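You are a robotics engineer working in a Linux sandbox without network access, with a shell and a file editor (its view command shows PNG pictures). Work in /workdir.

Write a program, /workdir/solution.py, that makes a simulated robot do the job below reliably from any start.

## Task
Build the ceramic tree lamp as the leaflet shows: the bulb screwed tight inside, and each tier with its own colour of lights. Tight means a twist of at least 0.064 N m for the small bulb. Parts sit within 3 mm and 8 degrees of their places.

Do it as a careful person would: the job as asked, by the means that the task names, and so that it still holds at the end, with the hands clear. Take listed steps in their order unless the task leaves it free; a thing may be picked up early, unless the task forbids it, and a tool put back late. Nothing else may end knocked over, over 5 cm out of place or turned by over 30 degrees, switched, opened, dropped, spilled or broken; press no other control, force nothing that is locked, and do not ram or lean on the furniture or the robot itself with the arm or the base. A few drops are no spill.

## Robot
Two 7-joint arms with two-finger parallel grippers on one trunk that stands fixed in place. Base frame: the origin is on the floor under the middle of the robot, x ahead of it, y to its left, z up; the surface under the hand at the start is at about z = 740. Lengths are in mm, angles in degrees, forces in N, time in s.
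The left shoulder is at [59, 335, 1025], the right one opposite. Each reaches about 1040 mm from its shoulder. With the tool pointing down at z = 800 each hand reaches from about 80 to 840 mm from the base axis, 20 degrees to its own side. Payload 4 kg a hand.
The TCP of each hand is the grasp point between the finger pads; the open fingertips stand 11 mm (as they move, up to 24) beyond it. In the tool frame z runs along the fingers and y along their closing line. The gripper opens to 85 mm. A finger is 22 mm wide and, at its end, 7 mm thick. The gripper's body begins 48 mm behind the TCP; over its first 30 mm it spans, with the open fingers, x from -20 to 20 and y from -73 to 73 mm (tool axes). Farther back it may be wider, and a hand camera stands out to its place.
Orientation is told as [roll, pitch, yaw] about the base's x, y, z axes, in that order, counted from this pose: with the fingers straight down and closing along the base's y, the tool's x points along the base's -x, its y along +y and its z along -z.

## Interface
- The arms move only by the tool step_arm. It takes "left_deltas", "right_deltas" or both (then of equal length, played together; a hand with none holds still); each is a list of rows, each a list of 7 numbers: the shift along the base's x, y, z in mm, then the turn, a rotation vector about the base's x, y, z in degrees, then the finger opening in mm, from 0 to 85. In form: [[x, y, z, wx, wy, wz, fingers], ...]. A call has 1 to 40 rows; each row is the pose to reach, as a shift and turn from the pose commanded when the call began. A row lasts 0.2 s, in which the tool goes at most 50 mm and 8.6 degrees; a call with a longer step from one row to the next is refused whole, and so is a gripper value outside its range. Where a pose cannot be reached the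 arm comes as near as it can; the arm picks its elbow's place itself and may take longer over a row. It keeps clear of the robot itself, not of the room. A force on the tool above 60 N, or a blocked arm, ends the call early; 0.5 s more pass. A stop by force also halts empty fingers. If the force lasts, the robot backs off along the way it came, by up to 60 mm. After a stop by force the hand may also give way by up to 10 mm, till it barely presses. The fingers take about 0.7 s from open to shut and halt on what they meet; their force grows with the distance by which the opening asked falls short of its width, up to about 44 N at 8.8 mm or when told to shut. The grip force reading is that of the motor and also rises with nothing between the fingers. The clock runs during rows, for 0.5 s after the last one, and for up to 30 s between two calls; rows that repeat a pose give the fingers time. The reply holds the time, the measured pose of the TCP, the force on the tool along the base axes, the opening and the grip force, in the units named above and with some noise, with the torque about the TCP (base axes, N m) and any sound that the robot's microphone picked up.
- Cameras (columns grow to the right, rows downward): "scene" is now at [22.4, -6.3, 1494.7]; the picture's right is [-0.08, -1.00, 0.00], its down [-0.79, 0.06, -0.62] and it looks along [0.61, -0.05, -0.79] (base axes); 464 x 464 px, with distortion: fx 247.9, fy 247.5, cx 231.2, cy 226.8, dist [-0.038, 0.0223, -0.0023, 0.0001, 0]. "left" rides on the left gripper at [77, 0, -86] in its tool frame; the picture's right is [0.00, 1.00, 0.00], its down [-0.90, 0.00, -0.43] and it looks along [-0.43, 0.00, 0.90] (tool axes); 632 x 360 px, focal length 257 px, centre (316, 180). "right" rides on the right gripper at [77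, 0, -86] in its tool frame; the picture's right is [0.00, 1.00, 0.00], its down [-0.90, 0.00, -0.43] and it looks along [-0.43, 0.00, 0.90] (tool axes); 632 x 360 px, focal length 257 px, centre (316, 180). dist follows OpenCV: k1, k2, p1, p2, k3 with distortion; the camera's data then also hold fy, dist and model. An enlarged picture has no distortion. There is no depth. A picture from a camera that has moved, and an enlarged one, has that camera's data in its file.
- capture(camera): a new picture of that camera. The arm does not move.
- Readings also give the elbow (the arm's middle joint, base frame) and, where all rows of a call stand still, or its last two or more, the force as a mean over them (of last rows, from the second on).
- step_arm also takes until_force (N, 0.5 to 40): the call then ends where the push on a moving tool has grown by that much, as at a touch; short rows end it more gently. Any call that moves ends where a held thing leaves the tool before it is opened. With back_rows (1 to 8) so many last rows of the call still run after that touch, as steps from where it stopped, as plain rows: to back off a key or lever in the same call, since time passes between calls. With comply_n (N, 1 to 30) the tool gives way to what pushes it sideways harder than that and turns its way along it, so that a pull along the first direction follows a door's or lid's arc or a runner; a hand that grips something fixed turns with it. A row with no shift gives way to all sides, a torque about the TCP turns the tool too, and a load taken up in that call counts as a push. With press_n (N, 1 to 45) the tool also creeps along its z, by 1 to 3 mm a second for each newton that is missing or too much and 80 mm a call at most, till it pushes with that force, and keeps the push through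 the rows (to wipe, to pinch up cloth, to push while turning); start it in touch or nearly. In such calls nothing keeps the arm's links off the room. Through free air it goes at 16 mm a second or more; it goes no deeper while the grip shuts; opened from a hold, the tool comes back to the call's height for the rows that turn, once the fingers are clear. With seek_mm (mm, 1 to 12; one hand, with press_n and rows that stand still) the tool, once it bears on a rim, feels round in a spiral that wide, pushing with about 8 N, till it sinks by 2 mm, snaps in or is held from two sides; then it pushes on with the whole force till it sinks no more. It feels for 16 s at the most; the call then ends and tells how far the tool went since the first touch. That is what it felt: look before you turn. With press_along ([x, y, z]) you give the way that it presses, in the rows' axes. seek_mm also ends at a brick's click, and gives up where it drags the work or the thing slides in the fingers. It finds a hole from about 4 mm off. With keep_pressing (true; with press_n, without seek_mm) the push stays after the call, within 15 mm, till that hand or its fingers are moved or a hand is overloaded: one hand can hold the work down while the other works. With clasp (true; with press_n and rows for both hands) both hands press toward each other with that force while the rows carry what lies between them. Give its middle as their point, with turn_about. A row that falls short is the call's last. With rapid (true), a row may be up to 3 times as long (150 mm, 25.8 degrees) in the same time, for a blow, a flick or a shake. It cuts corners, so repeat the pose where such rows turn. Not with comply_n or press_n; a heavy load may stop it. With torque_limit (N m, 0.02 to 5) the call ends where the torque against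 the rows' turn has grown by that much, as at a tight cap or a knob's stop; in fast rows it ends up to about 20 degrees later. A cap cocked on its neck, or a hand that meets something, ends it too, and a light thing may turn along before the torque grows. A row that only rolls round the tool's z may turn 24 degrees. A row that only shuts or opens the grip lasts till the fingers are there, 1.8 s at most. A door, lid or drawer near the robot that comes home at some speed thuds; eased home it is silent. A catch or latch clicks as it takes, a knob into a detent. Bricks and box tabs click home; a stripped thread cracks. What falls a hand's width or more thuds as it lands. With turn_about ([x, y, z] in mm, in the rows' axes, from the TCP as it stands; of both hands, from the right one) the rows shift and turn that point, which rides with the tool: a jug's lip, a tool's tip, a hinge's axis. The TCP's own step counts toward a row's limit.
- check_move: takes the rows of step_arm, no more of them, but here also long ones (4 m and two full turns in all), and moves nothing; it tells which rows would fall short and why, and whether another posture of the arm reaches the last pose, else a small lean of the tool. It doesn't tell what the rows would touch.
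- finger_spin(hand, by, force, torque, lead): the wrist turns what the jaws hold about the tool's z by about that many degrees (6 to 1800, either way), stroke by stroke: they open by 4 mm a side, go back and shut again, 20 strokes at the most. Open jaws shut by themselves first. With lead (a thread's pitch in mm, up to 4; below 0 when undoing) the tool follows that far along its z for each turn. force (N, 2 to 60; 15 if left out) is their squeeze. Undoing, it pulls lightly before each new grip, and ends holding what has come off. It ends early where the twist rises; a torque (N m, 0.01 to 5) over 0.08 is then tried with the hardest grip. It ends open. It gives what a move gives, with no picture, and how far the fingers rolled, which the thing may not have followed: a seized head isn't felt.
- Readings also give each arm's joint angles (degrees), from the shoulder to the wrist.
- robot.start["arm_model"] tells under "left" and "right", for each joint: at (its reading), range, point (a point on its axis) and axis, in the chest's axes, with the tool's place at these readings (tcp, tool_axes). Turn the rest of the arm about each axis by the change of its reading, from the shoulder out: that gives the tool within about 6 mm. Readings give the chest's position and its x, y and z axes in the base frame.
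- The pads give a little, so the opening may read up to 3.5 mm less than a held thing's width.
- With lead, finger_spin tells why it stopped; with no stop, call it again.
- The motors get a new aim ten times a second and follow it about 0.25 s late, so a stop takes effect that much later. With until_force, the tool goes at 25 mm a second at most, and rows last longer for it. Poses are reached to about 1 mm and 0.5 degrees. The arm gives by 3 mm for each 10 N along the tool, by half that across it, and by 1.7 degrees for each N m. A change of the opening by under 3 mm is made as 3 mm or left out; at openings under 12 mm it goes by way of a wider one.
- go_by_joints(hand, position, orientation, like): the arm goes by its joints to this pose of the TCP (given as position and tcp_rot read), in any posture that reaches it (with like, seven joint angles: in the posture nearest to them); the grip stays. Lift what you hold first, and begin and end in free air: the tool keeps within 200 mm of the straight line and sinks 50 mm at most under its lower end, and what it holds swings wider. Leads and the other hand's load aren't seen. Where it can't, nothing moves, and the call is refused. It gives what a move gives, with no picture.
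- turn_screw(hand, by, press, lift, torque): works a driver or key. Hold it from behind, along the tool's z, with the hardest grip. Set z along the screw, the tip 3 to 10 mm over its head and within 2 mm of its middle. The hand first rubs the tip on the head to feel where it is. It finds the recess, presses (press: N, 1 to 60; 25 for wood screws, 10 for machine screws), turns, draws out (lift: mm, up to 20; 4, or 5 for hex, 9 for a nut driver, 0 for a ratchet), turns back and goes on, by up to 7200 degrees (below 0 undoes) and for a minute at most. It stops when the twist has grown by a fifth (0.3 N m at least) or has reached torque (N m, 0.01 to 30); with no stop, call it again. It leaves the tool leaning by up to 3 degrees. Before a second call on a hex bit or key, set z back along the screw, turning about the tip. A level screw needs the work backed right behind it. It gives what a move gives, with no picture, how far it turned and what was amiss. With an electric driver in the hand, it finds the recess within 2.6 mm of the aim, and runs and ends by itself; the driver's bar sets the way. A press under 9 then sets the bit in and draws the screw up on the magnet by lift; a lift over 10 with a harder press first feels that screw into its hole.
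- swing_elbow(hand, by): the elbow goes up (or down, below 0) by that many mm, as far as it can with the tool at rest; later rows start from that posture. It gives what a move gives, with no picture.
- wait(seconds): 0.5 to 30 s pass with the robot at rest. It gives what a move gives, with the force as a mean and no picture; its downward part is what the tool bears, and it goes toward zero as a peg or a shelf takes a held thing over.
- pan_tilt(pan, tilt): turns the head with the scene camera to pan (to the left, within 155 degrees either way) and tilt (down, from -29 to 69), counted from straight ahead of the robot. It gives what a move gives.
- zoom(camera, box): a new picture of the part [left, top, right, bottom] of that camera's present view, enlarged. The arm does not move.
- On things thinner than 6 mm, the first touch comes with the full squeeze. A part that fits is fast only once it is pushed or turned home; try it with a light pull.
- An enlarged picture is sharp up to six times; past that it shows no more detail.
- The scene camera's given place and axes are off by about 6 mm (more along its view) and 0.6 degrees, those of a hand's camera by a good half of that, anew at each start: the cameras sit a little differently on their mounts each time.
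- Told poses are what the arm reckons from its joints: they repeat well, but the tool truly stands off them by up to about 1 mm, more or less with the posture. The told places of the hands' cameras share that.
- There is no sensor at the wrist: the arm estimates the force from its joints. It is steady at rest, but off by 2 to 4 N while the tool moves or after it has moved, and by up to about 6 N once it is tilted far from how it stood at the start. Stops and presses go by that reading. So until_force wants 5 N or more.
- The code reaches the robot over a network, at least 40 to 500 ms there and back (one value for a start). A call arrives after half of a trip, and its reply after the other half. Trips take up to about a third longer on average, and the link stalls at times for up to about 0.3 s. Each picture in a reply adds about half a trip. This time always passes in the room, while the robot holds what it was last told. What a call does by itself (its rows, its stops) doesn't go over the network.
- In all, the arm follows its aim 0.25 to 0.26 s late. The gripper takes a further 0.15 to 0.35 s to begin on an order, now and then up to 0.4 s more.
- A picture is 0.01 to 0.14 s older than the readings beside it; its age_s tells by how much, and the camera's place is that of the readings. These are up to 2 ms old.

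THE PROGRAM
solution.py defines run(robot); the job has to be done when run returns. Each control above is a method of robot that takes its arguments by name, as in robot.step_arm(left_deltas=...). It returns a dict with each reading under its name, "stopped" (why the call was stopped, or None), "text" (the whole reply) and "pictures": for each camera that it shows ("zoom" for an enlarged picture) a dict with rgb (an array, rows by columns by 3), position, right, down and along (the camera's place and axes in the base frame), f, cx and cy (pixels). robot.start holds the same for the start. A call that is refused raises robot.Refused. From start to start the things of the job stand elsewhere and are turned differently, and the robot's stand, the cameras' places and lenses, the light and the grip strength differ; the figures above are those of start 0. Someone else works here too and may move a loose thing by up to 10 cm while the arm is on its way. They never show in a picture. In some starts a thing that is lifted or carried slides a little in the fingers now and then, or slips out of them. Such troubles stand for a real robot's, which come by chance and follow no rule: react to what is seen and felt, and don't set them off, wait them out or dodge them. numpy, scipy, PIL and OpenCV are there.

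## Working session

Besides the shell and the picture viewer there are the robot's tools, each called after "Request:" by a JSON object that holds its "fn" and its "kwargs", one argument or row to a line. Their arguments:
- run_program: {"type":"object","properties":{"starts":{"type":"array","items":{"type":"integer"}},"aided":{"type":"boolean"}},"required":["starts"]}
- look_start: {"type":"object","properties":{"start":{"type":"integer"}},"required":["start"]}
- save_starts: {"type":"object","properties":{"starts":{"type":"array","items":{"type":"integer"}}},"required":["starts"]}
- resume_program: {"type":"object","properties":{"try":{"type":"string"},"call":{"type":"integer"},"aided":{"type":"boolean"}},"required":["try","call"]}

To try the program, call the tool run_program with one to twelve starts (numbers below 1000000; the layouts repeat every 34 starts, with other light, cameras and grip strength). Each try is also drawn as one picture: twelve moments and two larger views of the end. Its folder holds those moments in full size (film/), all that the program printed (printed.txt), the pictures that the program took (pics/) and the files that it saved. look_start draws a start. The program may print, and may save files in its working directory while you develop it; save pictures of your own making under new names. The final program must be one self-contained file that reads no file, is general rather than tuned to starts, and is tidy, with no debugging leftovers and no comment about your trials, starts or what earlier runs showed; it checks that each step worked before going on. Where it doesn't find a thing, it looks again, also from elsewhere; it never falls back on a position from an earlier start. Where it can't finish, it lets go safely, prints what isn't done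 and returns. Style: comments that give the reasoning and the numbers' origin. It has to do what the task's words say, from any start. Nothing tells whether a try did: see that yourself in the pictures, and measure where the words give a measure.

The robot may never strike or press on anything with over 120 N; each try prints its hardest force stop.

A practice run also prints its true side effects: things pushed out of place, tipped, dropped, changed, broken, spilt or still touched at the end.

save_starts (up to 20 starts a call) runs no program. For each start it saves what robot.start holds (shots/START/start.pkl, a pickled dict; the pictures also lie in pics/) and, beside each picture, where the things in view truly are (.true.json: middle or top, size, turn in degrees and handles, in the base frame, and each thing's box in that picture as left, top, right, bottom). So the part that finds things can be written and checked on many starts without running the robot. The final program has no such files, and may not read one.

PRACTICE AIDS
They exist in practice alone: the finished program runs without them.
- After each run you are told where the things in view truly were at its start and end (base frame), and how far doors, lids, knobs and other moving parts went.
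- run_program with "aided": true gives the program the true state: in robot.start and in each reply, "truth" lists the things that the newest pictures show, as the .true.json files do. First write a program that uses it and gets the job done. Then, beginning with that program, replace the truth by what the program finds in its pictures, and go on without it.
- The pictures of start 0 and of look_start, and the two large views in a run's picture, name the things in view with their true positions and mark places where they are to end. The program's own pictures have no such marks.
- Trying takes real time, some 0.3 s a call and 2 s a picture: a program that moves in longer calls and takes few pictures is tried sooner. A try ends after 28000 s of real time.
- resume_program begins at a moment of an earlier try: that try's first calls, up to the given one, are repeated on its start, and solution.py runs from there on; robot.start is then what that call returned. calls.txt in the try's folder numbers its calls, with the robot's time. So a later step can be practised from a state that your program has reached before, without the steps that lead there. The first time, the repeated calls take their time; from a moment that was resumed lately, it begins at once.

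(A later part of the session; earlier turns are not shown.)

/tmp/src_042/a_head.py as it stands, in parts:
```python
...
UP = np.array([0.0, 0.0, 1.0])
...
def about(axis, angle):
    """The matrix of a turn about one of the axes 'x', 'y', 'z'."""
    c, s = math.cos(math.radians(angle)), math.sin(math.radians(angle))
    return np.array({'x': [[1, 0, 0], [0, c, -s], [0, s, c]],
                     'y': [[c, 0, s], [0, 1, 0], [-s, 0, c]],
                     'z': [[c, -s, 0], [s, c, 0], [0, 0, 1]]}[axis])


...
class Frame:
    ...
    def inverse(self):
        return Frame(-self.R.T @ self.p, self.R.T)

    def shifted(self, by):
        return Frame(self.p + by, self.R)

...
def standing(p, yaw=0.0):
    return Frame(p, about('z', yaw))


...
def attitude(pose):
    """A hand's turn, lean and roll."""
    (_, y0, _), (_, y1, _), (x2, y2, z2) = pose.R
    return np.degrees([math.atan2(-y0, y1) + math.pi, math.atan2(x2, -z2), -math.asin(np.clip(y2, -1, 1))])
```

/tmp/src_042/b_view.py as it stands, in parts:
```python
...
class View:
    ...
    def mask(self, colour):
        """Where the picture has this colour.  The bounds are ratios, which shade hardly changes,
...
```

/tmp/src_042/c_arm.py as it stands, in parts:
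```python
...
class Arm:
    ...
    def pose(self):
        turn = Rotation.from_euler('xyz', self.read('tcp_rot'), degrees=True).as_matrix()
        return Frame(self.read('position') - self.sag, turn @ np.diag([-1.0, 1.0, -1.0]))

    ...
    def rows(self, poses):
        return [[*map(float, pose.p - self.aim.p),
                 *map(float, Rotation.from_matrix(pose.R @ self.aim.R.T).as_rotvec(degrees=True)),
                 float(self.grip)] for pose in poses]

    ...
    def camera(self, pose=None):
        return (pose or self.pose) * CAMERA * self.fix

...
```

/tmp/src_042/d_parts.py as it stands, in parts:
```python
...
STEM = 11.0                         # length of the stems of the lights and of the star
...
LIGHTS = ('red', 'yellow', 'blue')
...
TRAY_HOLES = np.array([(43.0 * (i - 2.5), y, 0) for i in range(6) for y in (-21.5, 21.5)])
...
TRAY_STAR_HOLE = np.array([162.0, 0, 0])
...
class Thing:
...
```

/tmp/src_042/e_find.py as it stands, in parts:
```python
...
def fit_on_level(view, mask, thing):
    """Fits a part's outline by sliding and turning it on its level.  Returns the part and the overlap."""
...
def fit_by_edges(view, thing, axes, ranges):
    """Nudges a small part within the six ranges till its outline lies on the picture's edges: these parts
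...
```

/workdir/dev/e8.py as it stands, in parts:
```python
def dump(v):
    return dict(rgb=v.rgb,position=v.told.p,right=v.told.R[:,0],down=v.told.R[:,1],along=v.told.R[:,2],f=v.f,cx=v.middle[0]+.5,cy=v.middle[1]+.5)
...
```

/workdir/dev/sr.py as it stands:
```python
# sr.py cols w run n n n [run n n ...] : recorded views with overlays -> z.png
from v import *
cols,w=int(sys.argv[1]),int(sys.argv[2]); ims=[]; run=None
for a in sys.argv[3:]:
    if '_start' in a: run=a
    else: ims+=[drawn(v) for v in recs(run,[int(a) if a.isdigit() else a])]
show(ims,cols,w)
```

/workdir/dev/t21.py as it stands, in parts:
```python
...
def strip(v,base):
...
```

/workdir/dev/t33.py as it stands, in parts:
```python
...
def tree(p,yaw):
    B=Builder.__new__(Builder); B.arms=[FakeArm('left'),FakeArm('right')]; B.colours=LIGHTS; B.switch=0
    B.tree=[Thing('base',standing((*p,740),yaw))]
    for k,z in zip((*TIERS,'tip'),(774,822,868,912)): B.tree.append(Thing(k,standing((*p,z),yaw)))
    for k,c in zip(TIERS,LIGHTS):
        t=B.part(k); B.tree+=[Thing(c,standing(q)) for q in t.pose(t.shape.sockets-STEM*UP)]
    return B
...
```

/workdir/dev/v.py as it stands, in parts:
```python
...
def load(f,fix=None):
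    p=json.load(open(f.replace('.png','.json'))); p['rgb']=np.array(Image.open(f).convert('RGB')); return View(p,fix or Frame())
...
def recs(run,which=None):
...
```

View /workdir/dev/z.png

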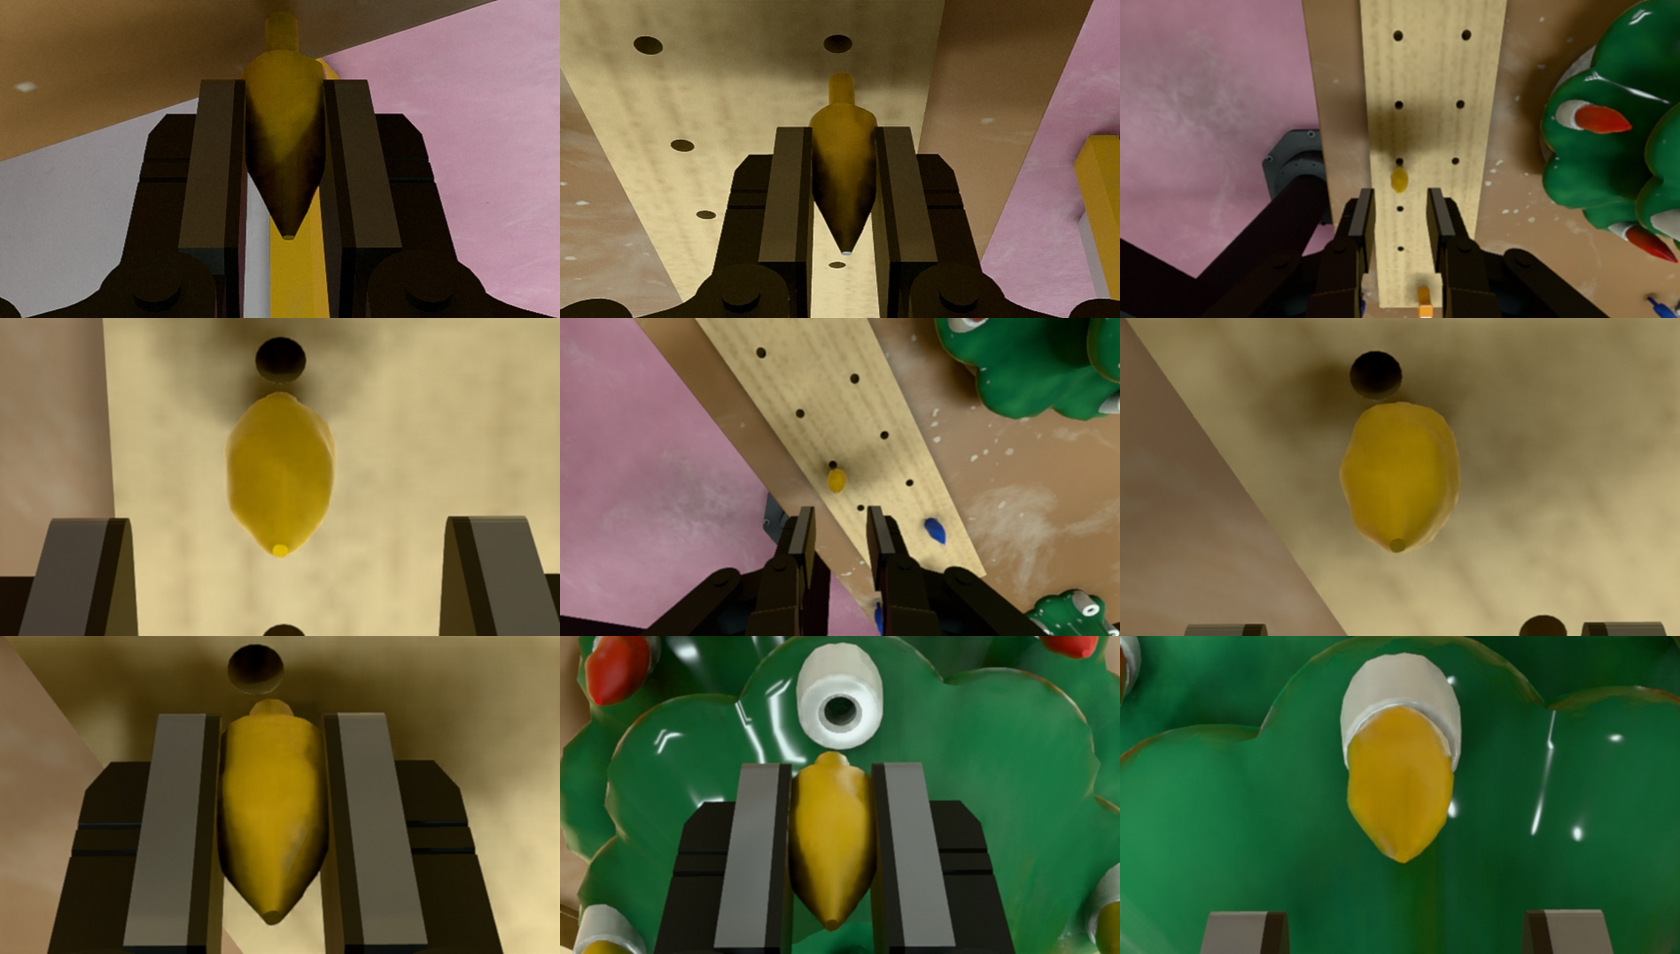

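```bash
cd /workdir; cat dev/build.sh; cat dev/dig.sh; dev/build.sh
```

```text
#!/bin/bash
# build.sh            -> dev build (with #D lines and dbg.py) ; build.sh final -> clean build ; other args are appended
cd /workdir
if [ "$1" = final ]; then cat dev/src/*.py | grep -v '  #D$' > solution.py; else cat dev/src/*.py dev/dbg.py "$@" > solution.py; fi
python3 -m py_compile solution.py
#!/bin/bash
for d in /workdir/runs/$1_start*; do echo "== ${d##*start}: $(grep -h -e Trying -e Given -e built -e 'make room' -e 'pull out' -e nudged -e HEARD -e REACH -e ' STOP' -e switch $d/log.txt | sed 's/Trying again: //; s/  */ /g' | cut -c1-70 | uniq | head -14 | tr '\n' '|')"; done
```

Request:
{"fn": "run_program", "kwargs": {
  "starts": [456]
}}

```text
start 456: the program ran to its end; ended at 1476 s after 693 calls; force stops 0; side effects: none; picture: runs/043_start456/film.png
truly, at the start (base frame, mm): lamp base middle [667.0, -80.0, 763.0], turned -133.0 degrees; large tree tier middle [812.0, 34.0, 770.0], turned -132.0 degrees; red twist light middle [421.0, -3.0, 758.0], turned 26.0 degrees; red twist light middle [672.0, 216.0, 758.0], turned -176.0 degrees; red twist light middle [464.0, 37.0, 758.0], turned -62.0 degrees; red twist light middle [643.0, -222.0, 758.0], turned 60.0 degrees; medium tree tier middle [548.0, -180.0, 769.0], turned -129.0 degrees; yellow twist light middle [862.0, 141.0, 758.0], turned -65.0 degrees; yellow twist light middle [372.0, -128.0, 758.0], turned 39.0 degrees; yellow twist light middle [521.0, 88.0, 758.0], turned 26.0 degrees; yellow twist light middle [559.0, 127.0, 758.0], turned -91.0 degrees; small tree tier middle [403.0, -270.0, 768.0], turned 14.0 degrees; blue twist light middle [374.0, -66.0,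 758.0], turned -119.0 degrees; blue twist light middle [348.0, -166.0, 758.0], turned 158.0 degrees; blue twist light middle [595.0, -302.0, 758.0], turned 33.0 degrees; blue twist light middle [492.0, -71.0, 765.0], turned -135.0 degrees
truly, at the end (base frame, mm): lamp base middle [666.0, -79.0, 763.0], turned -135.0 degrees; large tree tier middle [666.0, -80.0, 804.0], turned -135.0 degrees; red twist light middle [617.0, -30.0, 801.0], turned 11.0 degrees; red twist light middle [716.0, -30.0, 801.0], turned 3.0 degrees; red twist light middle [617.0, -129.0, 801.0], turned -47.0 degrees; red twist light middle [716.0, -129.0, 801.0], turned 15.0 degrees; medium tree tier middle [666.0, -80.0, 851.0], turned -136.0 degrees; yellow twist light middle [718.0, -80.0, 849.0], turned 62.0 degrees; yellow twist light middle [667.0, -28.0, 849.0], turned -49.0 degrees; yellow twist light middle [665.0, -131.0, 849.0], turned -165.0 degrees; small tree tier middle [666.0, -80.0, 896.0], turned 44.0 degrees; blue twist light middle [691.0, -106.0, 895.0], turned -26.0 degrees; blue twist light middle [640.0, -105.0, 895.0], turned -118.0 degrees; tree tip middle [665.0, -81.0, 933.0], turned 134.0 degrees; star middle [665.0, -81.0, 970.0], turned -136.0 degrees; small bulb middle [666.0, -79.0, 800.0], turned -58.0 degrees
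```

```bash
cd /workdir; grep -n -A28 "stopover" runs/043_start456/log.txt | grep -v "^--" | cut -c1-210 | sed -n 30,75p; echo; grep -h -B6 -A3 "feel" runs/03[2-8]_start*/log.txt | grep -A9 "put .* light" | grep -c feel
```

```text
132:  796 stopover; direct None
133-  796 take yellow light left 4.87 [194.9 -24.0 -0.0] [854.0 137.2 778.4] 12.40 16.00
134-  823   #73 wide
135-  823   #74 close (0.55 False) [6.6 3.4 0.0] 0.00
136-  833   #75 gripped 0.34 [2.6 -0.4 0.0] [0.0 0.0 0.0] 12.80
137-  836 put yellow light [522.1 19.0 747.0] [224.7 -24.1 -0.1]
138-  841   #76 hover 0.74 [1.2 0.2 -3.5] [-0.0 -3.5 -0.0] 12.80
139-  841   #77 mouth [1.1 0.8 0.0]
140-  848   feel [0.0 0.0 0.0] 0.00 3.88 [0.3 2.3 -0.2] 12.80
141-  852 take yellow light right 2.39 [44.8 4.0 -0.0] [522.1 18.7 788.6] 12.40 16.00
142-  869   #78 wide
143-  869   #79 close (0.91 False) [-0.2 -0.3 0.0] 0.00
144-Trying again: the grip on the yellow light has to be chosen anew.
145-  869 TROUBLE ([519.1 15.3 833.8] 28.40)
146-  869 == step yellow after call 377
147-  869 take yellow light right 1.74 [14.8 4.0 -0.0] [512.2 11.0 788.6] 12.40 16.00
148-  875   #80 wide
149-  875   #81 close (0.90 False) [0.1 0.0 0.0] 0.00
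150-  883   #82 gripped 0.42 [-1.7 -0.2 0.0] [0.0 0.0 0.0] 12.80
151-  885 put yellow light [718.0 -79.4 831.3] [0.1 4.2 0.4]
152-  891   #83 hover 0.47 [-0.5 -0.4 1.5] [0.0 1.5 0.0] 12.80
153-  891   #84 mouth [-0.2 -1.9 0.0]
154-  901   #85 deep [-0.5 -0.2 1.0] [3.0 0.2 0.7]
155-  905    HEARD heard: thud
156-  906   #86 placed 0.00 0.30 [1.0 0.8 0.0] [0.0 -0.0 0.0]
157-  911   #87 placed 0.00 0.18 [-1.1 -1.3 0.0] [-7.6 -11.0 0.0]
158-Trying again: the yellow light is not in its place.
159-  911 TROUBLE ([641.6 -213.1 905.2] 22.00)
160-  918   #88 over 8
165:  934 stopover; direct None
166-  934 take yellow light right 12.68 [211.6 -16.0 -0.0] [721.2 -199.6 768.4] 12.40 5.00
167-  961   #90 wide
168-  961   #91 close (0.70 False) [1.3 1.0 0.0] -1.48
169-  970   #92 gripped 0.33 [1.3 1.7 0.0] [0.0 0.0 0.0] 12.10
170-  973 put yellow light [524.3 -252.1 746.6] [255.0 -15.9 0.1]
171-  978   #93 hover 0.39 [-0.0 -0.9 2.2] [0.0 -3.5 0.0] 12.10
172-  986   feel [0.0 0.0 0.0] 0.00 0.60 [2.6 0.4 0.4] 12.10
173-  989 take yellow light right 10.62 [75.0 -16.0 -0.0] [530.8 -227.7 768.4] 12.40 16.00
174- 1000   #94 wide
175- 1000   #95 close (0.84 False) [0.2 0.2 0.0] 0.01
176- 1007    STOP step_arm stopped in row 1 (right hand): the held thing left the tool; the commanded pose is now the measured one
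177- 1007 right_position: [534.2, -224.4, 773.4] | right_tcp_rot: [0.6, -15.7, -108.1] | right_ft_force: [4.0, 2.8, -0.3] | right_mean force: [2.98, 2.64, 2.07] | right_wrist_torque: [-0.49, 0.4, -0.04] | right
178-Trying again: the fingers did not close on the yellow light.
179- 1011 TROUBLE ([537.9 -212.5 816.2] 28.80)
180- 1017   #96 over 8
181- 1017 == step yellow after call 459

41
```

```bash
cd /workdir; sed -n 160,215p runs/043_start456/log.txt | cut -c1-170; cd dev; python3 sr.py 4 460 043_start456 74 75 76 79 81 82 83 85 91 92 93 95
```

```text
  918   #88 over 8
  918 == step yellow after call 415
  934   #89 lamp ([0.2 -0.8 0.0] [1.2 -1.5 0.0] [-1.7 -0.3 0.0] [-0.2 -2.1 0.0])
  934 nudged [-0.1 -1.2 0.0] -1.17
  934 == step yellow after call 419
  934 stopover; direct None
  934 take yellow light right 12.68 [211.6 -16.0 -0.0] [721.2 -199.6 768.4] 12.40 5.00
  961   #90 wide
  961   #91 close (0.70 False) [1.3 1.0 0.0] -1.48
  970   #92 gripped 0.33 [1.3 1.7 0.0] [0.0 0.0 0.0] 12.10
  973 put yellow light [524.3 -252.1 746.6] [255.0 -15.9 0.1]
  978   #93 hover 0.39 [-0.0 -0.9 2.2] [0.0 -3.5 0.0] 12.10
  986   feel [0.0 0.0 0.0] 0.00 0.60 [2.6 0.4 0.4] 12.10
  989 take yellow light right 10.62 [75.0 -16.0 -0.0] [530.8 -227.7 768.4] 12.40 16.00
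 1000   #94 wide
 1000   #95 close (0.84 False) [0.2 0.2 0.0] 0.01
 1007    STOP step_arm stopped in row 1 (right hand): the held thing left the tool; the commanded pose is now the measured one
 1007 right_position: [534.2, -224.4, 773.4] | right_tcp_rot: [0.6, -15.7, -108.1] | right_ft_force: [4.0, 2.8, -0.3] | right_mean force: [2.98, 2.64, 2.07] | right_wrist
Trying again: the fingers did not close on the yellow light.
 1011 TROUBLE ([537.9 -212.5 816.2] 28.80)
 1017   #96 over 8
 1017 == step yellow after call 459
 1032   #97 lamp ([0.2 -0.4 0.0] [0.4 -0.1 0.0] [-0.6 1.1 0.0] [-0.1 0.4 0.0])
 1032 == step yellow after call 463
 1032 take yellow light left 11.71 [71.9 -24.0 -0.0] [534.0 -224.2 767.3] 12.40 16.00
 1078   #98 wide
 1078   #99 close (0.83 False) [0.1 -0.1 0.0] 0.08
 1086   #100 gripped 0.36 [1.9 -0.7 0.0] [0.0 0.0 0.0] 11.50
 1088 put yellow light [583.1 79.6 747.0] [254.9 66.2 -0.0]
 1103   #101 hover 0.77 [-1.7 0.4 1.6] [-0.0 5.0 0.0] 11.50
 1103   #102 mouth [0.6 0.3 0.0]
 1112   feel [0.0 0.0 0.0] 0.00 -0.62 [4.4 1.5 -1.2] 11.50
 1115 take yellow light right 2.39 [44.8 4.0 -0.0] [582.6 78.8 788.6] 12.40 16.00
 1129 straighten left [-1.3 24.8 58.3 96.5 -14.2 89.9 22.4] [-40.3 18.2 1.7 95.0 -0.1 87.3 1.0]
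 1137   #103 wide
 1137   #104 close (0.91 False) [-0.0 -0.1 0.0] 0.00
 1145   #105 gripped 0.54 [-0.5 -0.3 0.0] [0.0 0.0 0.0] 12.10
 1148 put yellow light [717.8 -81.6 831.3] [0.2 4.0 0.0]
 1153   #106 hover 0.70 [-0.0 0.5 -0.4] [1.0 0.0 -0.0] 12.10
 1153   #107 mouth [-0.2 0.5 0.0]
 1163   #108 deep [-0.3 -0.2 0.8] [3.2 0.1 -1.1]
 1168   #109 placed 0.90 0.74 [0.1 0.2 0.0] [0.0 0.4 0.0]
 1168 == step small after call 513
 1168 take small tier right 0.01 [14.0 0.0 -0.0] [404.3 -270.5 810.5] 20 16.00
 1174   #110 wide
 1174   #111 close (0.81 True) [-1.8 -0.2 0.0] -0.16
 1182   #112 gripped 3 [0.2 -0.1 0.0] [0.0 0.0 -0.0] 20.00
 1184 put small tier [665.8 -80.8 868.0] [44.0 0.1 0.1]
 1189   #113 hover 3 [-0.6 0.0 0.6] [-0.0 0.6 -0.1] 20.00
 1197   feel [0.0 0.0 0.0] 0.00 0.49 [2.6 0.4 -0.5] 20.00
 1203   #114 seated 4 [-0.1 -0.3 0.4] 0.07 [-0.1 -0.3 0.0] 0.06
 1203 == step blue after call 534
 1203 take blue light right 1.04 [14.8 0.0 -0.0] [595.5 -308.0 778.2] 12.40 16.00
 1212   #115 wide
 1212   #116 close (0.84 False) [-0.2 -0.1 0.0] 0.00
 1221   #117 gripped 0.80 [-0.2 0.1 0.0] [0.0 0.0 0.0] 12.40
```

View /workdir/dev/z.png

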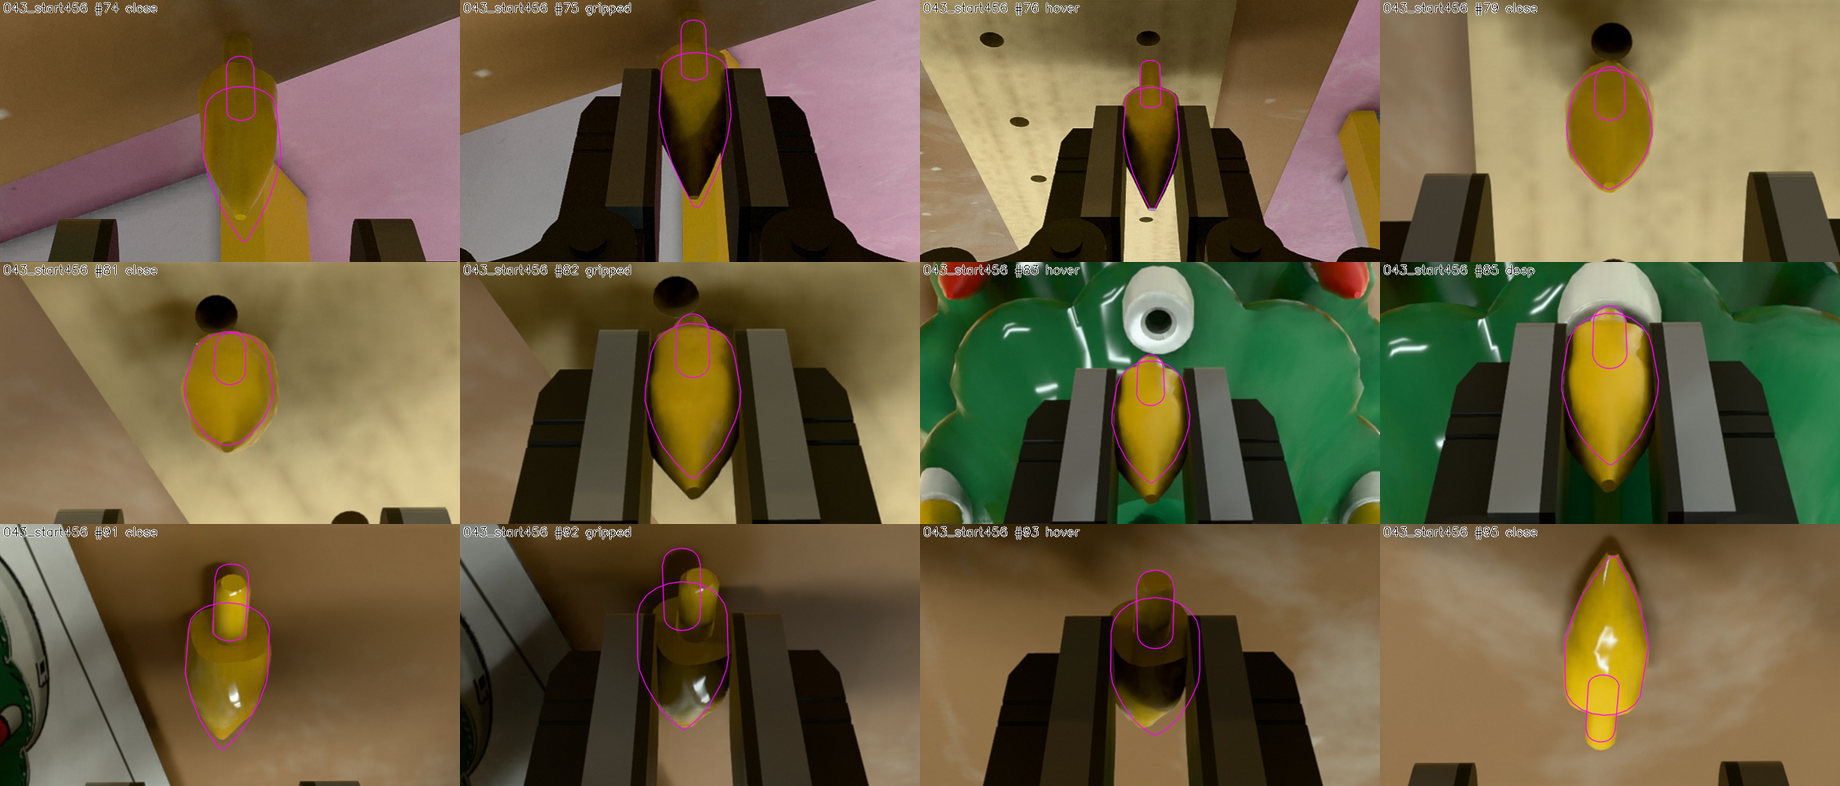

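```bash
cd /workdir/dev; cat dbg.py | sed -n 1,200p | grep -n -A22 "^def rec"; cat src/b_view.py | sed -n 60,266p
```

```text
31:def rec(tag,arm,v,B,things,*info):
32-    n=len(DEV['recs']); say(f'  #{n}',tag,*info)
33-    cv2.imwrite(f'rec/{n}.jpg',v.rgb[:,:,::-1],[cv2.IMWRITE_JPEG_QUALITY,95,cv2.IMWRITE_JPEG_SAMPLING_FACTOR,cv2.IMWRITE_JPEG_SAMPLING_FACTOR_444])
34-    DEV['recs'].append(dict(n=n,tag=tag,view=dict(position=v.told.p,right=v.told.R[:,0],down=v.told.R[:,1],along=v.told.R[:,2],f=v.f,cx=v.middle[0]+.5,cy=v.middle[1]+.5),
35-        camera=(v.camera.p,v.camera.R),white=v.white,side=arm and arm.side,hand=arm and (arm.pose.p,arm.pose.R),opening=arm and arm.opening,load=arm and arm.load and pack(arm.load),
36-        things=[pack(t) for t in things],tree=[pack(t) for t in B.tree],loose=[pack(t) for t in B.loose],tray=pack(B.tray),info=fmt(info)))
37-    pickle.dump(dict(recs=DEV['recs'],leaflet=B.leaflet,backdrop=B.backdrop,table=getattr(B,'table',None),centre=B.centre,colours=B.colours,switch=B.switch),open('recs.pkl','wb'))
38-def truth(B,name):
39-    T=B.link.readings.get('truth') or []; T=T['things'] if isinstance(T,dict) else T
40-    return [{k:t[k] for k in ('centre','yaw','tilt','foot_top_z') if k in t} for t in T if name in t['name']]
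41-def txt(B,arm=None):
42-    other={'left':'right','right':'left'}.get((arm or B.busy or B.arms[0]).side)
43-    return ' | '.join(l for l in B.link.readings['text'].split('\n') if not any(k in l for k in ('joint angles','elbow:','chest','head pan','truth',other+'_','time:')))
44-def finish(B):
45-    say('END real',time.time()-DEV['t0'],'cpu',time.process_time())
46-    if B.tree and B.steps_left():
47-        try:
48-            v=B.head_look(np.vstack([t.skin for t in B.tree])); rec('end',None,v,B,[])
49-        except Exception as e: say('no end picture',e)
50-def checkpoint(B):
51-    def flat(x):
52-        if isinstance(x,Frame): return ('F',x.p,x.R)
53-        if isinstance(x,Thing): return ('T',x.kind,flat(x.pose))
        """Paints the outlines of convex pieces into an image of the picture's size."""
        for piece in pieces:
            ahead = (piece - self.camera.p) @ self.camera.R[:, 2] - 25      # what is nearer than 25 is cut off
            if ahead.max() <= 0:
                continue
            cuts = [(piece[i] * ahead[j] - piece[j] * ahead[i]) / (ahead[j] - ahead[i])
                    for i in np.flatnonzero(ahead <= 0) for j in np.flatnonzero(ahead > 0)]
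            outline = cv2.convexHull(self.project(np.vstack([piece[ahead > 0], *cuts])).astype(np.int32))
            cv2.fillConvexPoly(image, outline, value)
            if wider:
                cv2.polylines(image, [outline], True, value, 2 * int(wider) + 1)

    def channels(self):
        return np.moveaxis(cv2.GaussianBlur(self.rgb.astype(np.float32), (0, 0), 0.8) / self.white, 2, 0) + 2

    def pale(self):
        """Bright for white and for wood, dark for holes and strong colours."""
        return np.ascontiguousarray(np.minimum(self.channels[0], self.channels[1]))

    def slopes(self):
        """The relative change of each colour from pixel to pixel, along u and along v."""
        levels = cv2.GaussianBlur(np.log(self.rgb.astype(np.float32) + 20), (0, 0), 1.3)
        return np.gradient(levels, axis=1), np.gradient(levels, axis=0)

    def mask(self, colour):
        """Where the picture has this colour.  The bounds are ratios, which shade hardly changes,
        and lie midway between the parts' colours and those of the table and the tray."""
        r, g, b = self.channels
        bright = np.percentile(r[::4, ::4], 85)
        found = {'red': lambda: (r > 2.1 * g) & (r > 2.3 * b) & (r > 0.2 * bright),
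                 'blue': lambda: (b > 1.4 * g) & (b > 1.5 * r) & (b > 0.12 * bright),
                 'yellow': lambda: (g > 0.5 * r) & (g < r) & (((r + g) / 2 - 2 * b > 0.28 * bright)
                                                              | (g < 0.74 * r) & (b < 0.39 * r) & (r > 0.8 * bright)),
                 'green': lambda: (g > 1.2 * r) & (g > 1.15 * b) & (g > 0.07 * bright),
                 'white': lambda: (b > 0.78 * r) & (abs(g - r) < 0.16 * g) & (g > 0.6 * bright),
                 'shaded white': lambda: (b > 0.75 * r) & (b > 0.72 * g) & (g > 0.9 * r) & (g > 0.42 * bright)}[colour]()
        return np.where(self.hidden, UNKNOWN, found).astype(np.uint8)


def plane_grid(frame, half, step):
    """Points on a square in the frame's xy plane: rows along y, columns along x."""
    line = np.arange(-round(half / step), round(half / step) + 1) * step
    x, y = np.meshgrid(line, line)
    return frame(np.stack([x, y, 0 * x], -1))


def hole_map(view, image, grid, step, radius):
    """How much each point of the grid looks like a dark hole with a pale rim all round, 0 to 1."""
    flat = view.sample(image, grid)
    reach = math.ceil(1.9 * radius / step)
    y, x = np.mgrid[-reach:reach + 1, -reach:reach + 1] * step
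    rim = (np.hypot(x, y) > 1.3 * radius) & (np.hypot(x, y) < 1.9 * radius)

    def mean(region):
        return cv2.filter2D(flat, -1, region.astype(np.float32) / region.sum())

    rims = np.min([mean(rim & (side >= 0)) for side in (x, -x, y, -y)], axis=0)
    return np.maximum(rims - mean(np.hypot(x, y) < 0.85 * radius), 0) / (rims + 25) * view.shows(grid)


def dark_spots(view, image, frame, half, radius):
    """The points, up to `half` from the frame and in its xy plane, that look like holes of about this radius."""
    grid = plane_grid(frame, half, radius / 4)
    score = hole_map(view, image, grid, radius / 4, radius)
    return grid[(score > 0.3) & (score == cv2.dilate(score, np.ones((13, 13), np.uint8)))]


def fit_ring(view, frame, radius, dark_inside=True):
    """The middle of a round edge near the frame's origin and in its xy plane, or None."""
    span = min(0.4 * radius, 6)
    ways, radii = circle(1, count=48), radius + np.linspace(-span, span, 41)
    middle = np.zeros(3)
    for _ in range(3):
        spokes = frame(middle + ways[:, None] * radii[:, None])
        rise = np.gradient(cv2.GaussianBlur(view.sample(view.pale, spokes), (7, 1), 0), axis=1)
        rise *= 1 if dark_inside else -1
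        edge = radii[rise.argmax(1)]
        usable = (rise.max(1) > 0.25 * np.percentile(rise.max(1), 75)) & view.shows(spokes).all(1)
        terms, slop = np.c_[ways[:, :2], np.ones(48)], 0.1 * span + 0.3 / view.scale(frame.p)
        weight = usable * 1.0
        for width in (6, 4, 2, 1, 1):
            x, y, size = np.linalg.lstsq(terms * weight[:, None], edge * weight, rcond=None)[0]
            miss = np.abs(terms @ (x, y, size) - edge)
            weight = usable / (1 + (miss / (width * slop)) ** 2)
        middle = middle + (x, y, 0)
    if np.mean(usable & (miss < 1.5 * slop)) < 0.6 or abs(size - radius) > 0.55 * span:
        return None
    return frame(middle)


def find_hole(view, frame, bore, within):
    """The middle of a dark round hole up to `within` from the frame's origin, or None."""
    step = bore.radius / 5
    grid = plane_grid(frame, within + 2 * bore.radius, step)
    score = hole_map(view, view.pale, grid, step, bore.radius) * (np.linalg.norm(grid - frame.p, axis=-1) <= within)
    if score.max() < 0.25:
        return None
    rough = Frame(grid.reshape(-1, 3)[score.argmax()], frame.R)
    middle = fit_ring(view, rough, bore.radius)
    if middle is None and bore.cap:                 # a glint may wipe out the hole's edge
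        middle = fit_ring(view, rough, bore.cap, dark_inside=False)
    return middle


def fit_outline(view, mask, pieces, pose_of, spread):
    """Fits the outline of convex pieces to a mask.  pose_of(x) is their pose for the unknowns
    x, which are expected within `spread` of 0.  Returns the pose and the overlap, 0 to 1."""
    first = pose_of(np.zeros(len(spread)))
    corners = view.project(first(np.vstack(pieces)))
    span = np.ptp(corners, axis=0).max()
    low = np.maximum(corners.min(0) - 0.3 * span, 0).astype(int)
    high = np.minimum(corners.max(0) + 0.3 * span, view.size).astype(int)
    if (high - low).min() < 4:
        return first, 0.0
    cell = max(1.0, span / 48)                      # 48 cells along the thing are plenty
    size = np.maximum(2, (high - low) / cell).astype(int)
    seen, hidden = (cv2.resize((mask[low[1]:high[1], low[0]:high[0]] == value).astype(np.float32), tuple(size),
                               interpolation=cv2.INTER_AREA) for value in (1, UNKNOWN))
    cells = (np.argwhere(hidden < 0.2)[:, ::-1] + 0.5) * (high - low) / size + low - 0.5

    def depth(pose):
        """How far each cell lies outside the outline, in cells."""
        nearest = np.full(len(cells), np.inf)
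        for piece in pieces:
            uv = view.project(pose(piece))
            hull = uv[cv2.convexHull(uv.astype(np.float32), returnPoints=False)[:, 0]]
            sides = np.roll(hull, -1, 0) - hull
            normals = sides[:, ::-1] * (1, -1) / np.maximum(np.hypot(*sides.T), 1e-9)[:, None]
            nearest = np.minimum(nearest, (cells @ normals.T - (hull * normals).sum(1)).max(1))
        return nearest / cell

    if len(cells) < 20:
        return first, 0.0
    x = np.zeros(len(spread))
    for blur in (3.0, 0.8):
        soft = cv2.GaussianBlur(seen, (0, 0), blur) / (cv2.GaussianBlur(1 - hidden, (0, 0), blur) + 1e-3)
        soft = soft[hidden < 0.2]
        x = least_squares(lambda x: np.r_[0.5 - 0.5 * np.tanh(0.85 * depth(pose_of(x)) / blur) - soft, x / spread],
                          x, x_scale=spread, max_nfev=12, ftol=1e-3).x
    inside, seen = depth(pose_of(x)) < 0, seen[hidden < 0.2]
    return pose_of(x), float(seen[inside].sum() / max(inside.sum() + seen[~inside].sum(), 12))


def contour(view, pieces, spacing):
    """Points along the joint outline of convex pieces, with its normals in the picture."""
    hulls = [piece[cv2.convexHull(view.project(piece).astype(np.float32), returnPoints=False)[:, 0]] for piece in pieces]
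    outlines = [view.project(hull).astype(np.float32) for hull in hulls]
    points, normals = [], []
    for hull, outline in zip(hulls, outlines):
        ring = np.vstack([hull, hull[:1]])
        length = np.r_[0, np.cumsum(np.linalg.norm(np.diff(view.project(ring), axis=0), axis=1))]
        steps = np.arange(0, length[-1], spacing * view.scale(hull[0]))
        here, ahead = (np.array([np.interp(steps + k, length, axis) for axis in ring.T]).T for k in (0, 1))
        for point, uv, onward in zip(here, view.project(here), view.project(ahead)):
            if all(cv2.pointPolygonTest(other, tuple(uv), True) < -1 for other in outlines if other is not outline):
                points.append(point)
                normals.append(unit(onward - uv)[::-1] * (1, -1))
    return np.array(points), np.array(normals)


def edge_strength(view, points, normals):
    """How well each row of points lies on edges with these normals, 0 to 1; hidden points count as 0.3."""
    along_u, along_v = (view.sample(slope, points) for slope in view.slopes)
    across = np.linalg.norm(along_u * normals[:, :1] + along_v * normals[:, 1:], axis=-1)
    along = np.linalg.norm(along_v * normals[:, :1] - along_u * normals[:, 1:], axis=-1)
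    strength = np.maximum(across - along, 0)
    return np.where(view.shows(points), strength / (strength + 0.06), 0.3).mean(-1)


def find_pattern(view, frame, half, bore, pattern, merit):
    """Looks for a pattern of dark holes up to `half` from the frame, in its xy plane.  Of the
    poses that fit, the one with the most holes plus merit(pose) wins.  Returns it, fitted to the
    holes' exact middles, and those by their number in the pattern; or None and no holes."""
    spots = [fit_ring(view, standing(spot), bore.radius) for spot in dark_spots(view, view.pale, frame, half, bore.radius)]
    spots, apart = np.reshape([spot for spot in spots if spot is not None], (-1, 3)), cdist(pattern, pattern)
    pitch = apart[apart > 0].min()
    best, pose = 0, None
    for i, j in np.argwhere(abs(cdist(spots, spots) - pitch) < 1 + 0.04 * pitch):
        for k, m in np.argwhere(abs(apart - pitch) < 0.1) if i < j else ():
            R = about('z', bearing(spots[j] - spots[i]) - bearing(pattern[m] - pattern[k]))
            trial = Frame((spots[i] + spots[j] - R @ (pattern[k] + pattern[m])) / 2, R)
            value = np.exp(-(cdist(trial(pattern), spots).min(1) / 5) ** 2).sum()
            if value + 3 > best and (value := value + merit(trial)) > best:
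                best, pose = value, trial
    if pose is None:
        return None, {}
    holes = {k: find_hole(view, standing(p), bore, 5) for k, p in enumerate(pose(pattern))}
    holes = {k: p for k, p in holes.items() if p is not None}
    if len(holes) < 2:
        return None, {}
    return level_move(pattern[list(holes)], np.array(list(holes.values()))), holes


def blobs(mask, least):
    """The connected parts of a mask with at least that many pixels, as (u, v) lists, largest first."""
    count, labels, stats, _ = cv2.connectedComponentsWithStats(mask)
    large = sorted((i for i in range(1, count) if stats[i, 4] >= least), key=lambda i: -stats[i, 4])
    return [np.argwhere(labels == i)[:, ::-1] for i in large]


def filled(mask):
    """The mask without its holes."""
    outlines, _ = cv2.findContours(mask, cv2.RETR_EXTERNAL, cv2.CHAIN_APPROX_SIMPLE)
    return cv2.drawContours(np.zeros_like(mask), outlines, -1, 1, cv2.FILLED)
```

```bash
cd /workdir/dev; cat > t96.py <<'EOF'
from v import *
import os
k=int(sys.argv[1]); rows=[]
runs=[os.path.basename(d) for d in sorted(glob.glob('/workdir/runs/03[2-8]_start*')+glob.glob('/workdir/runs/043_start*')) if os.path.exists(d+'/recs.pkl')][k::2]
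for run in runs:
    for v in recs(run,['gripped']):
        if v.load.kind not in LIGHTS+('star','bulb'): continue
        held=Thing(v.load.kind,v.hand*v.load.pose); axes=about('z',attitude(v.hand)[0])
        p0,f0=fit_by_edges(v,held,axes,[(-2.4,2.4),(-2.1,2.1)]+[(0,0)]*4)
        p1,f1=fit_by_edges(v,held,axes,[(-9,9),(-2.1,2.1)]+[(0,0)]*4)
        rows.append((run,v.n,held.kind,held.lying,attitude(v.hand)[1],f0,(axes.T@(p0.p-held.pose.p))[0],f1,(axes.T@(p1.p-held.pose.p))[0]))
pickle.dump(rows,open(f'/tmp/g{k}.pkl','wb'))
EOF
export OMP_NUM_THREADS=1 OPENBLAS_NUM_THREADS=1; time (python3 t96.py 0 & python3 t96.py 1; wait); python3 - <<'EOF'
import pickle,numpy as np
R=sum((pickle.load(open(f'/tmp/g{k}.pkl','rb')) for k in (0,1)),[])
print(len(R))
for r in R:
    if abs(r[6]-r[8])>0.5 or (r[5]<0.45): print(r[0],r[1],r[2],int(r[3]),'lean %.0f narrow %.2f %.1f wide %.2f %.1f'%r[4:])
print(np.percentile([r[5] for r in R if r[2] in('red','yellow','blue') and not r[3]],[0,1,5,20,50]))
EOF
```

```text
592
032_start398 133 blue 1 lean -24 narrow 0.32 -1.4 wide 0.31 -3.4
032_start404 22 red 0 lean 0 narrow 0.30 0.3 wide 0.30 0.3
032_start404 88 blue 0 lean 4 narrow 0.37 0.0 wide 0.37 0.0
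032_start406 59 yellow 0 lean -1 narrow 0.42 -0.1 wide 0.42 -0.1
034_start387 2 red 1 lean 40 narrow 0.27 -2.5 wide 0.28 6.2
034_start387 6 red 1 lean -24 narrow 0.41 -2.0 wide 0.41 -2.0
036_start414 50 yellow 0 lean 0 narrow 0.44 -0.3 wide 0.44 -0.3
036_start420 5 bulb 1 lean 0 narrow 0.39 0.3 wide 0.39 0.3
038_start427 9 bulb 1 lean -24 narrow 0.27 -0.2 wide 0.27 -0.2
038_start427 62 yellow 0 lean -0 narrow 0.45 -0.1 wide 0.45 -0.1
035_start396 2 red 1 lean 40 narrow 0.19 -2.4 wide 0.28 -8.9
035_start396 6 red 1 lean 0 narrow 0.44 -1.4 wide 0.44 -1.4
035_start396 10 red 1 lean -16 narrow 0.40 -1.8 wide 0.40 -1.8
035_start396 18 red 1 lean -24 narrow 0.41 -1.2 wide 0.41 -1.2
038_start422 80 yellow 0 lean 4 narrow 0.44 -0.8 wide 0.44 -0.8
038_start426 29 red 0 lean 4 narrow 0.42 0.0 wide 0.42 0.0
038_start428 5 bulb 1 lean -16 narrow 0.36 -0.7 wide 0.36 -0.7
043_start456 75 yellow 0 lean -24 narrow 0.35 2.6 wide 0.69 5.6
043_start456 82 yellow 0 lean 4 narrow 0.42 -1.7 wide 0.49 -5.1
043_start456 92 yellow 1 lean -16 narrow 0.33 1.3 wide 0.33 1.4
043_start456 100 yellow 1 lean -24 narrow 0.36 1.8 wide 0.36 1.8
[0.29904803 0.42293967 0.50713462 0.60753362 0.67116102]
real	0m17.078s
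user	0m19.612s
sys	0m2.816s
```

```bash
cd /workdir/dev; cat > t97.py <<'EOF'
from v import *
import os
k=int(sys.argv[1]); rows=[]
runs=[os.path.basename(d) for d in sorted(glob.glob('/workdir/runs/03[0-8]_start*')+glob.glob('/workdir/runs/043_start*')) if os.path.exists(d+'/recs.pkl')][k::2]
for run in runs:
    for v in recs(run,['close']):
        t=v.things[0]
        if t.kind not in LIGHTS+('star',) or t.lying or abs(t.pose.p[2]-747)>1: continue
        holes=v.B.tray.pose(np.vstack([TRAY_HOLES,TRAY_STAR_HOLE])); d=cdist([t.pose(STEM*UP)],holes).min()
        sight=v.camera.p-t.middle; top=Thing(t.kind,t.pose.shifted(sight*STEM/sight[2]))
        f=[fit_by_edges(v,x,np.eye(3),[(-1.5,1.5)]*2+[(0,0)]*4)[1] for x in (t,top)]
        rows.append((run,v.n,t.kind,attitude(v.hand)[1],d,*f))
pickle.dump(rows,open(f'/tmp/g{k}.pkl','wb'))
EOF
export OMP_NUM_THREADS=1 OPENBLAS_NUM_THREADS=1; time (python3 t97.py 0 & python3 t97.py 1; wait); python3 - <<'EOF'
import pickle,numpy as np
R=sum((pickle.load(open(f'/tmp/g{k}.pkl','rb')) for k in (0,1)),[])
print(len(R))
for r in R:
    if r[4]>2 or r[6]-r[5]>0.0: print(r[0],r[1],r[2],'lean %.0f d %.1f in %.2f top %.2f'%r[3:])
for kinds in (('red','yellow','blue'),('star',)):
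    A=np.array([r[4:] for r in R if r[2] in kinds]); print(len(A),np.percentile(A[:,0],[50,90,97]).round(2),np.percentile(A[:,2]-A[:,1],[5,50,90,97]).round(2))
EOF
```

```text
109
031_start390 67 red lean 0 d 2.1 in 0.62 top 0.39
032_start406 77 yellow lean 0 d 2.9 in 0.56 top 0.36
032_start406 122 star lean 4 d 2.4 in 0.73 top 0.35
032_start409 101 blue lean 4 d 2.6 in 0.50 top 0.34
035_start396 46 yellow lean 4 d 10.9 in 0.52 top 0.37
043_start456 79 yellow lean 4 d 11.3 in 0.59 top 0.54
043_start456 81 yellow lean 4 d 9.4 in 0.45 top 0.58
71 [0.74 1.74 8.73] [-0.23 -0.17 -0.13 -0.1 ]
38 [0.67 1.48 1.92] [-0.42 -0.38 -0.31 -0.3 ]
real	0m5.764s
user	0m6.993s
sys	0m0.956s
```

```bash
cd /workdir/dev; cat > t98.py <<'EOF'
from v import *
import os
k=int(sys.argv[1]); rows=[]
runs=[os.path.basename(d) for d in sorted(glob.glob('/workdir/runs/03[2-8]_start*')+glob.glob('/workdir/runs/043_start*')) if os.path.exists(d+'/recs.pkl')][k::2]
def both(v,t):
    sight=v.camera.p-t.middle; top=Thing(t.kind,t.pose.shifted(sight*STEM/sight[2]))
    return [fit_by_edges(v,x,np.eye(3),[(-2.4,2.4)]*2+[(0,0)]*4)[1] for x in (t,top)]
for run in runs:
    for v in recs(run,['placed']):
        t=v.B.tree[-1]
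        rows.append((run,v.n,t.kind,attitude(v.hand)[1],float(v.info.strip('()').split()[0]),*both(v,t)))
pickle.dump(rows,open(f'/tmp/g{k}.pkl','wb'))
if k==0:
    ref=[v for v in recs('043_start456',[109])][0]
    v=load('/workdir/runs/042_start456/pics/431_zoom.png'); v.camera=v.camera*ref.told.inverse()*ref.camera; v.white=ref.white
    t=Thing('yellow',standing((717.3,-89.5,831.3))); f,o=fit_on_level(v,v.mask('yellow'),t); print(o,f.pose.p,both(v,t),both(v,f))
EOF
export OMP_NUM_THREADS=1 OPENBLAS_NUM_THREADS=1; time (python3 t98.py 0 & python3 t98.py 1; wait); python3 - <<'EOF'
import pickle,numpy as np
R=sum((pickle.load(open(f'/tmp/g{k}.pkl','rb')) for k in (0,1)),[])
print(len(R))
for r in R:
    if r[6]-r[5]>-0.04: print(r[0],r[1],r[2],'lean %.0f ov %.2f in %.2f top %.2f'%r[3:])
for kinds in (('red','yellow','blue'),('star',)):
    A=np.array([r[4:] for r in R if r[2] in kinds]); print(len(A),np.percentile(A[:,2]-A[:,1],[5,50,90,97]).round(2))
EOF
```

```text
0.840970470572138 [716.22 -89.8  831.3 ] [0.5171818736281792, 0.7172493844710389] [0.5154600333254934, 0.7196423080691368]
492
032_start398 118 blue lean 8 ov 0.96 in 0.60 top 0.59
032_start400 86 yellow lean 27 ov 0.93 in 0.80 top 0.81
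032_start404 47 red lean 4 ov 0.94 in 0.57 top 0.54
038_start423 21 red lean 4 ov 0.95 in 0.56 top 0.56
038_start423 61 yellow lean -1 ov 0.97 in 0.57 top 0.53
032_start405 73 yellow lean 8 ov 0.97 in 0.57 top 0.53
035_start396 51 yellow lean 4 ov 0.94 in 0.62 top 0.60
036_start419 25 red lean 1 ov 0.95 in 0.58 top 0.54
038_start432 121 blue lean 9 ov 0.98 in 0.56 top 0.55
043_start456 86 yellow lean 6 ov 0.00 in 0.30 top 0.28
043_start456 87 yellow lean 36 ov 0.00 in 0.18 top 0.18
455 [-0.24 -0.17 -0.09 -0.05]
37 [-0.38 -0.34 -0.29 -0.27]
real	0m12.214s
user	0m14.263s
sys	0m2.504s
```

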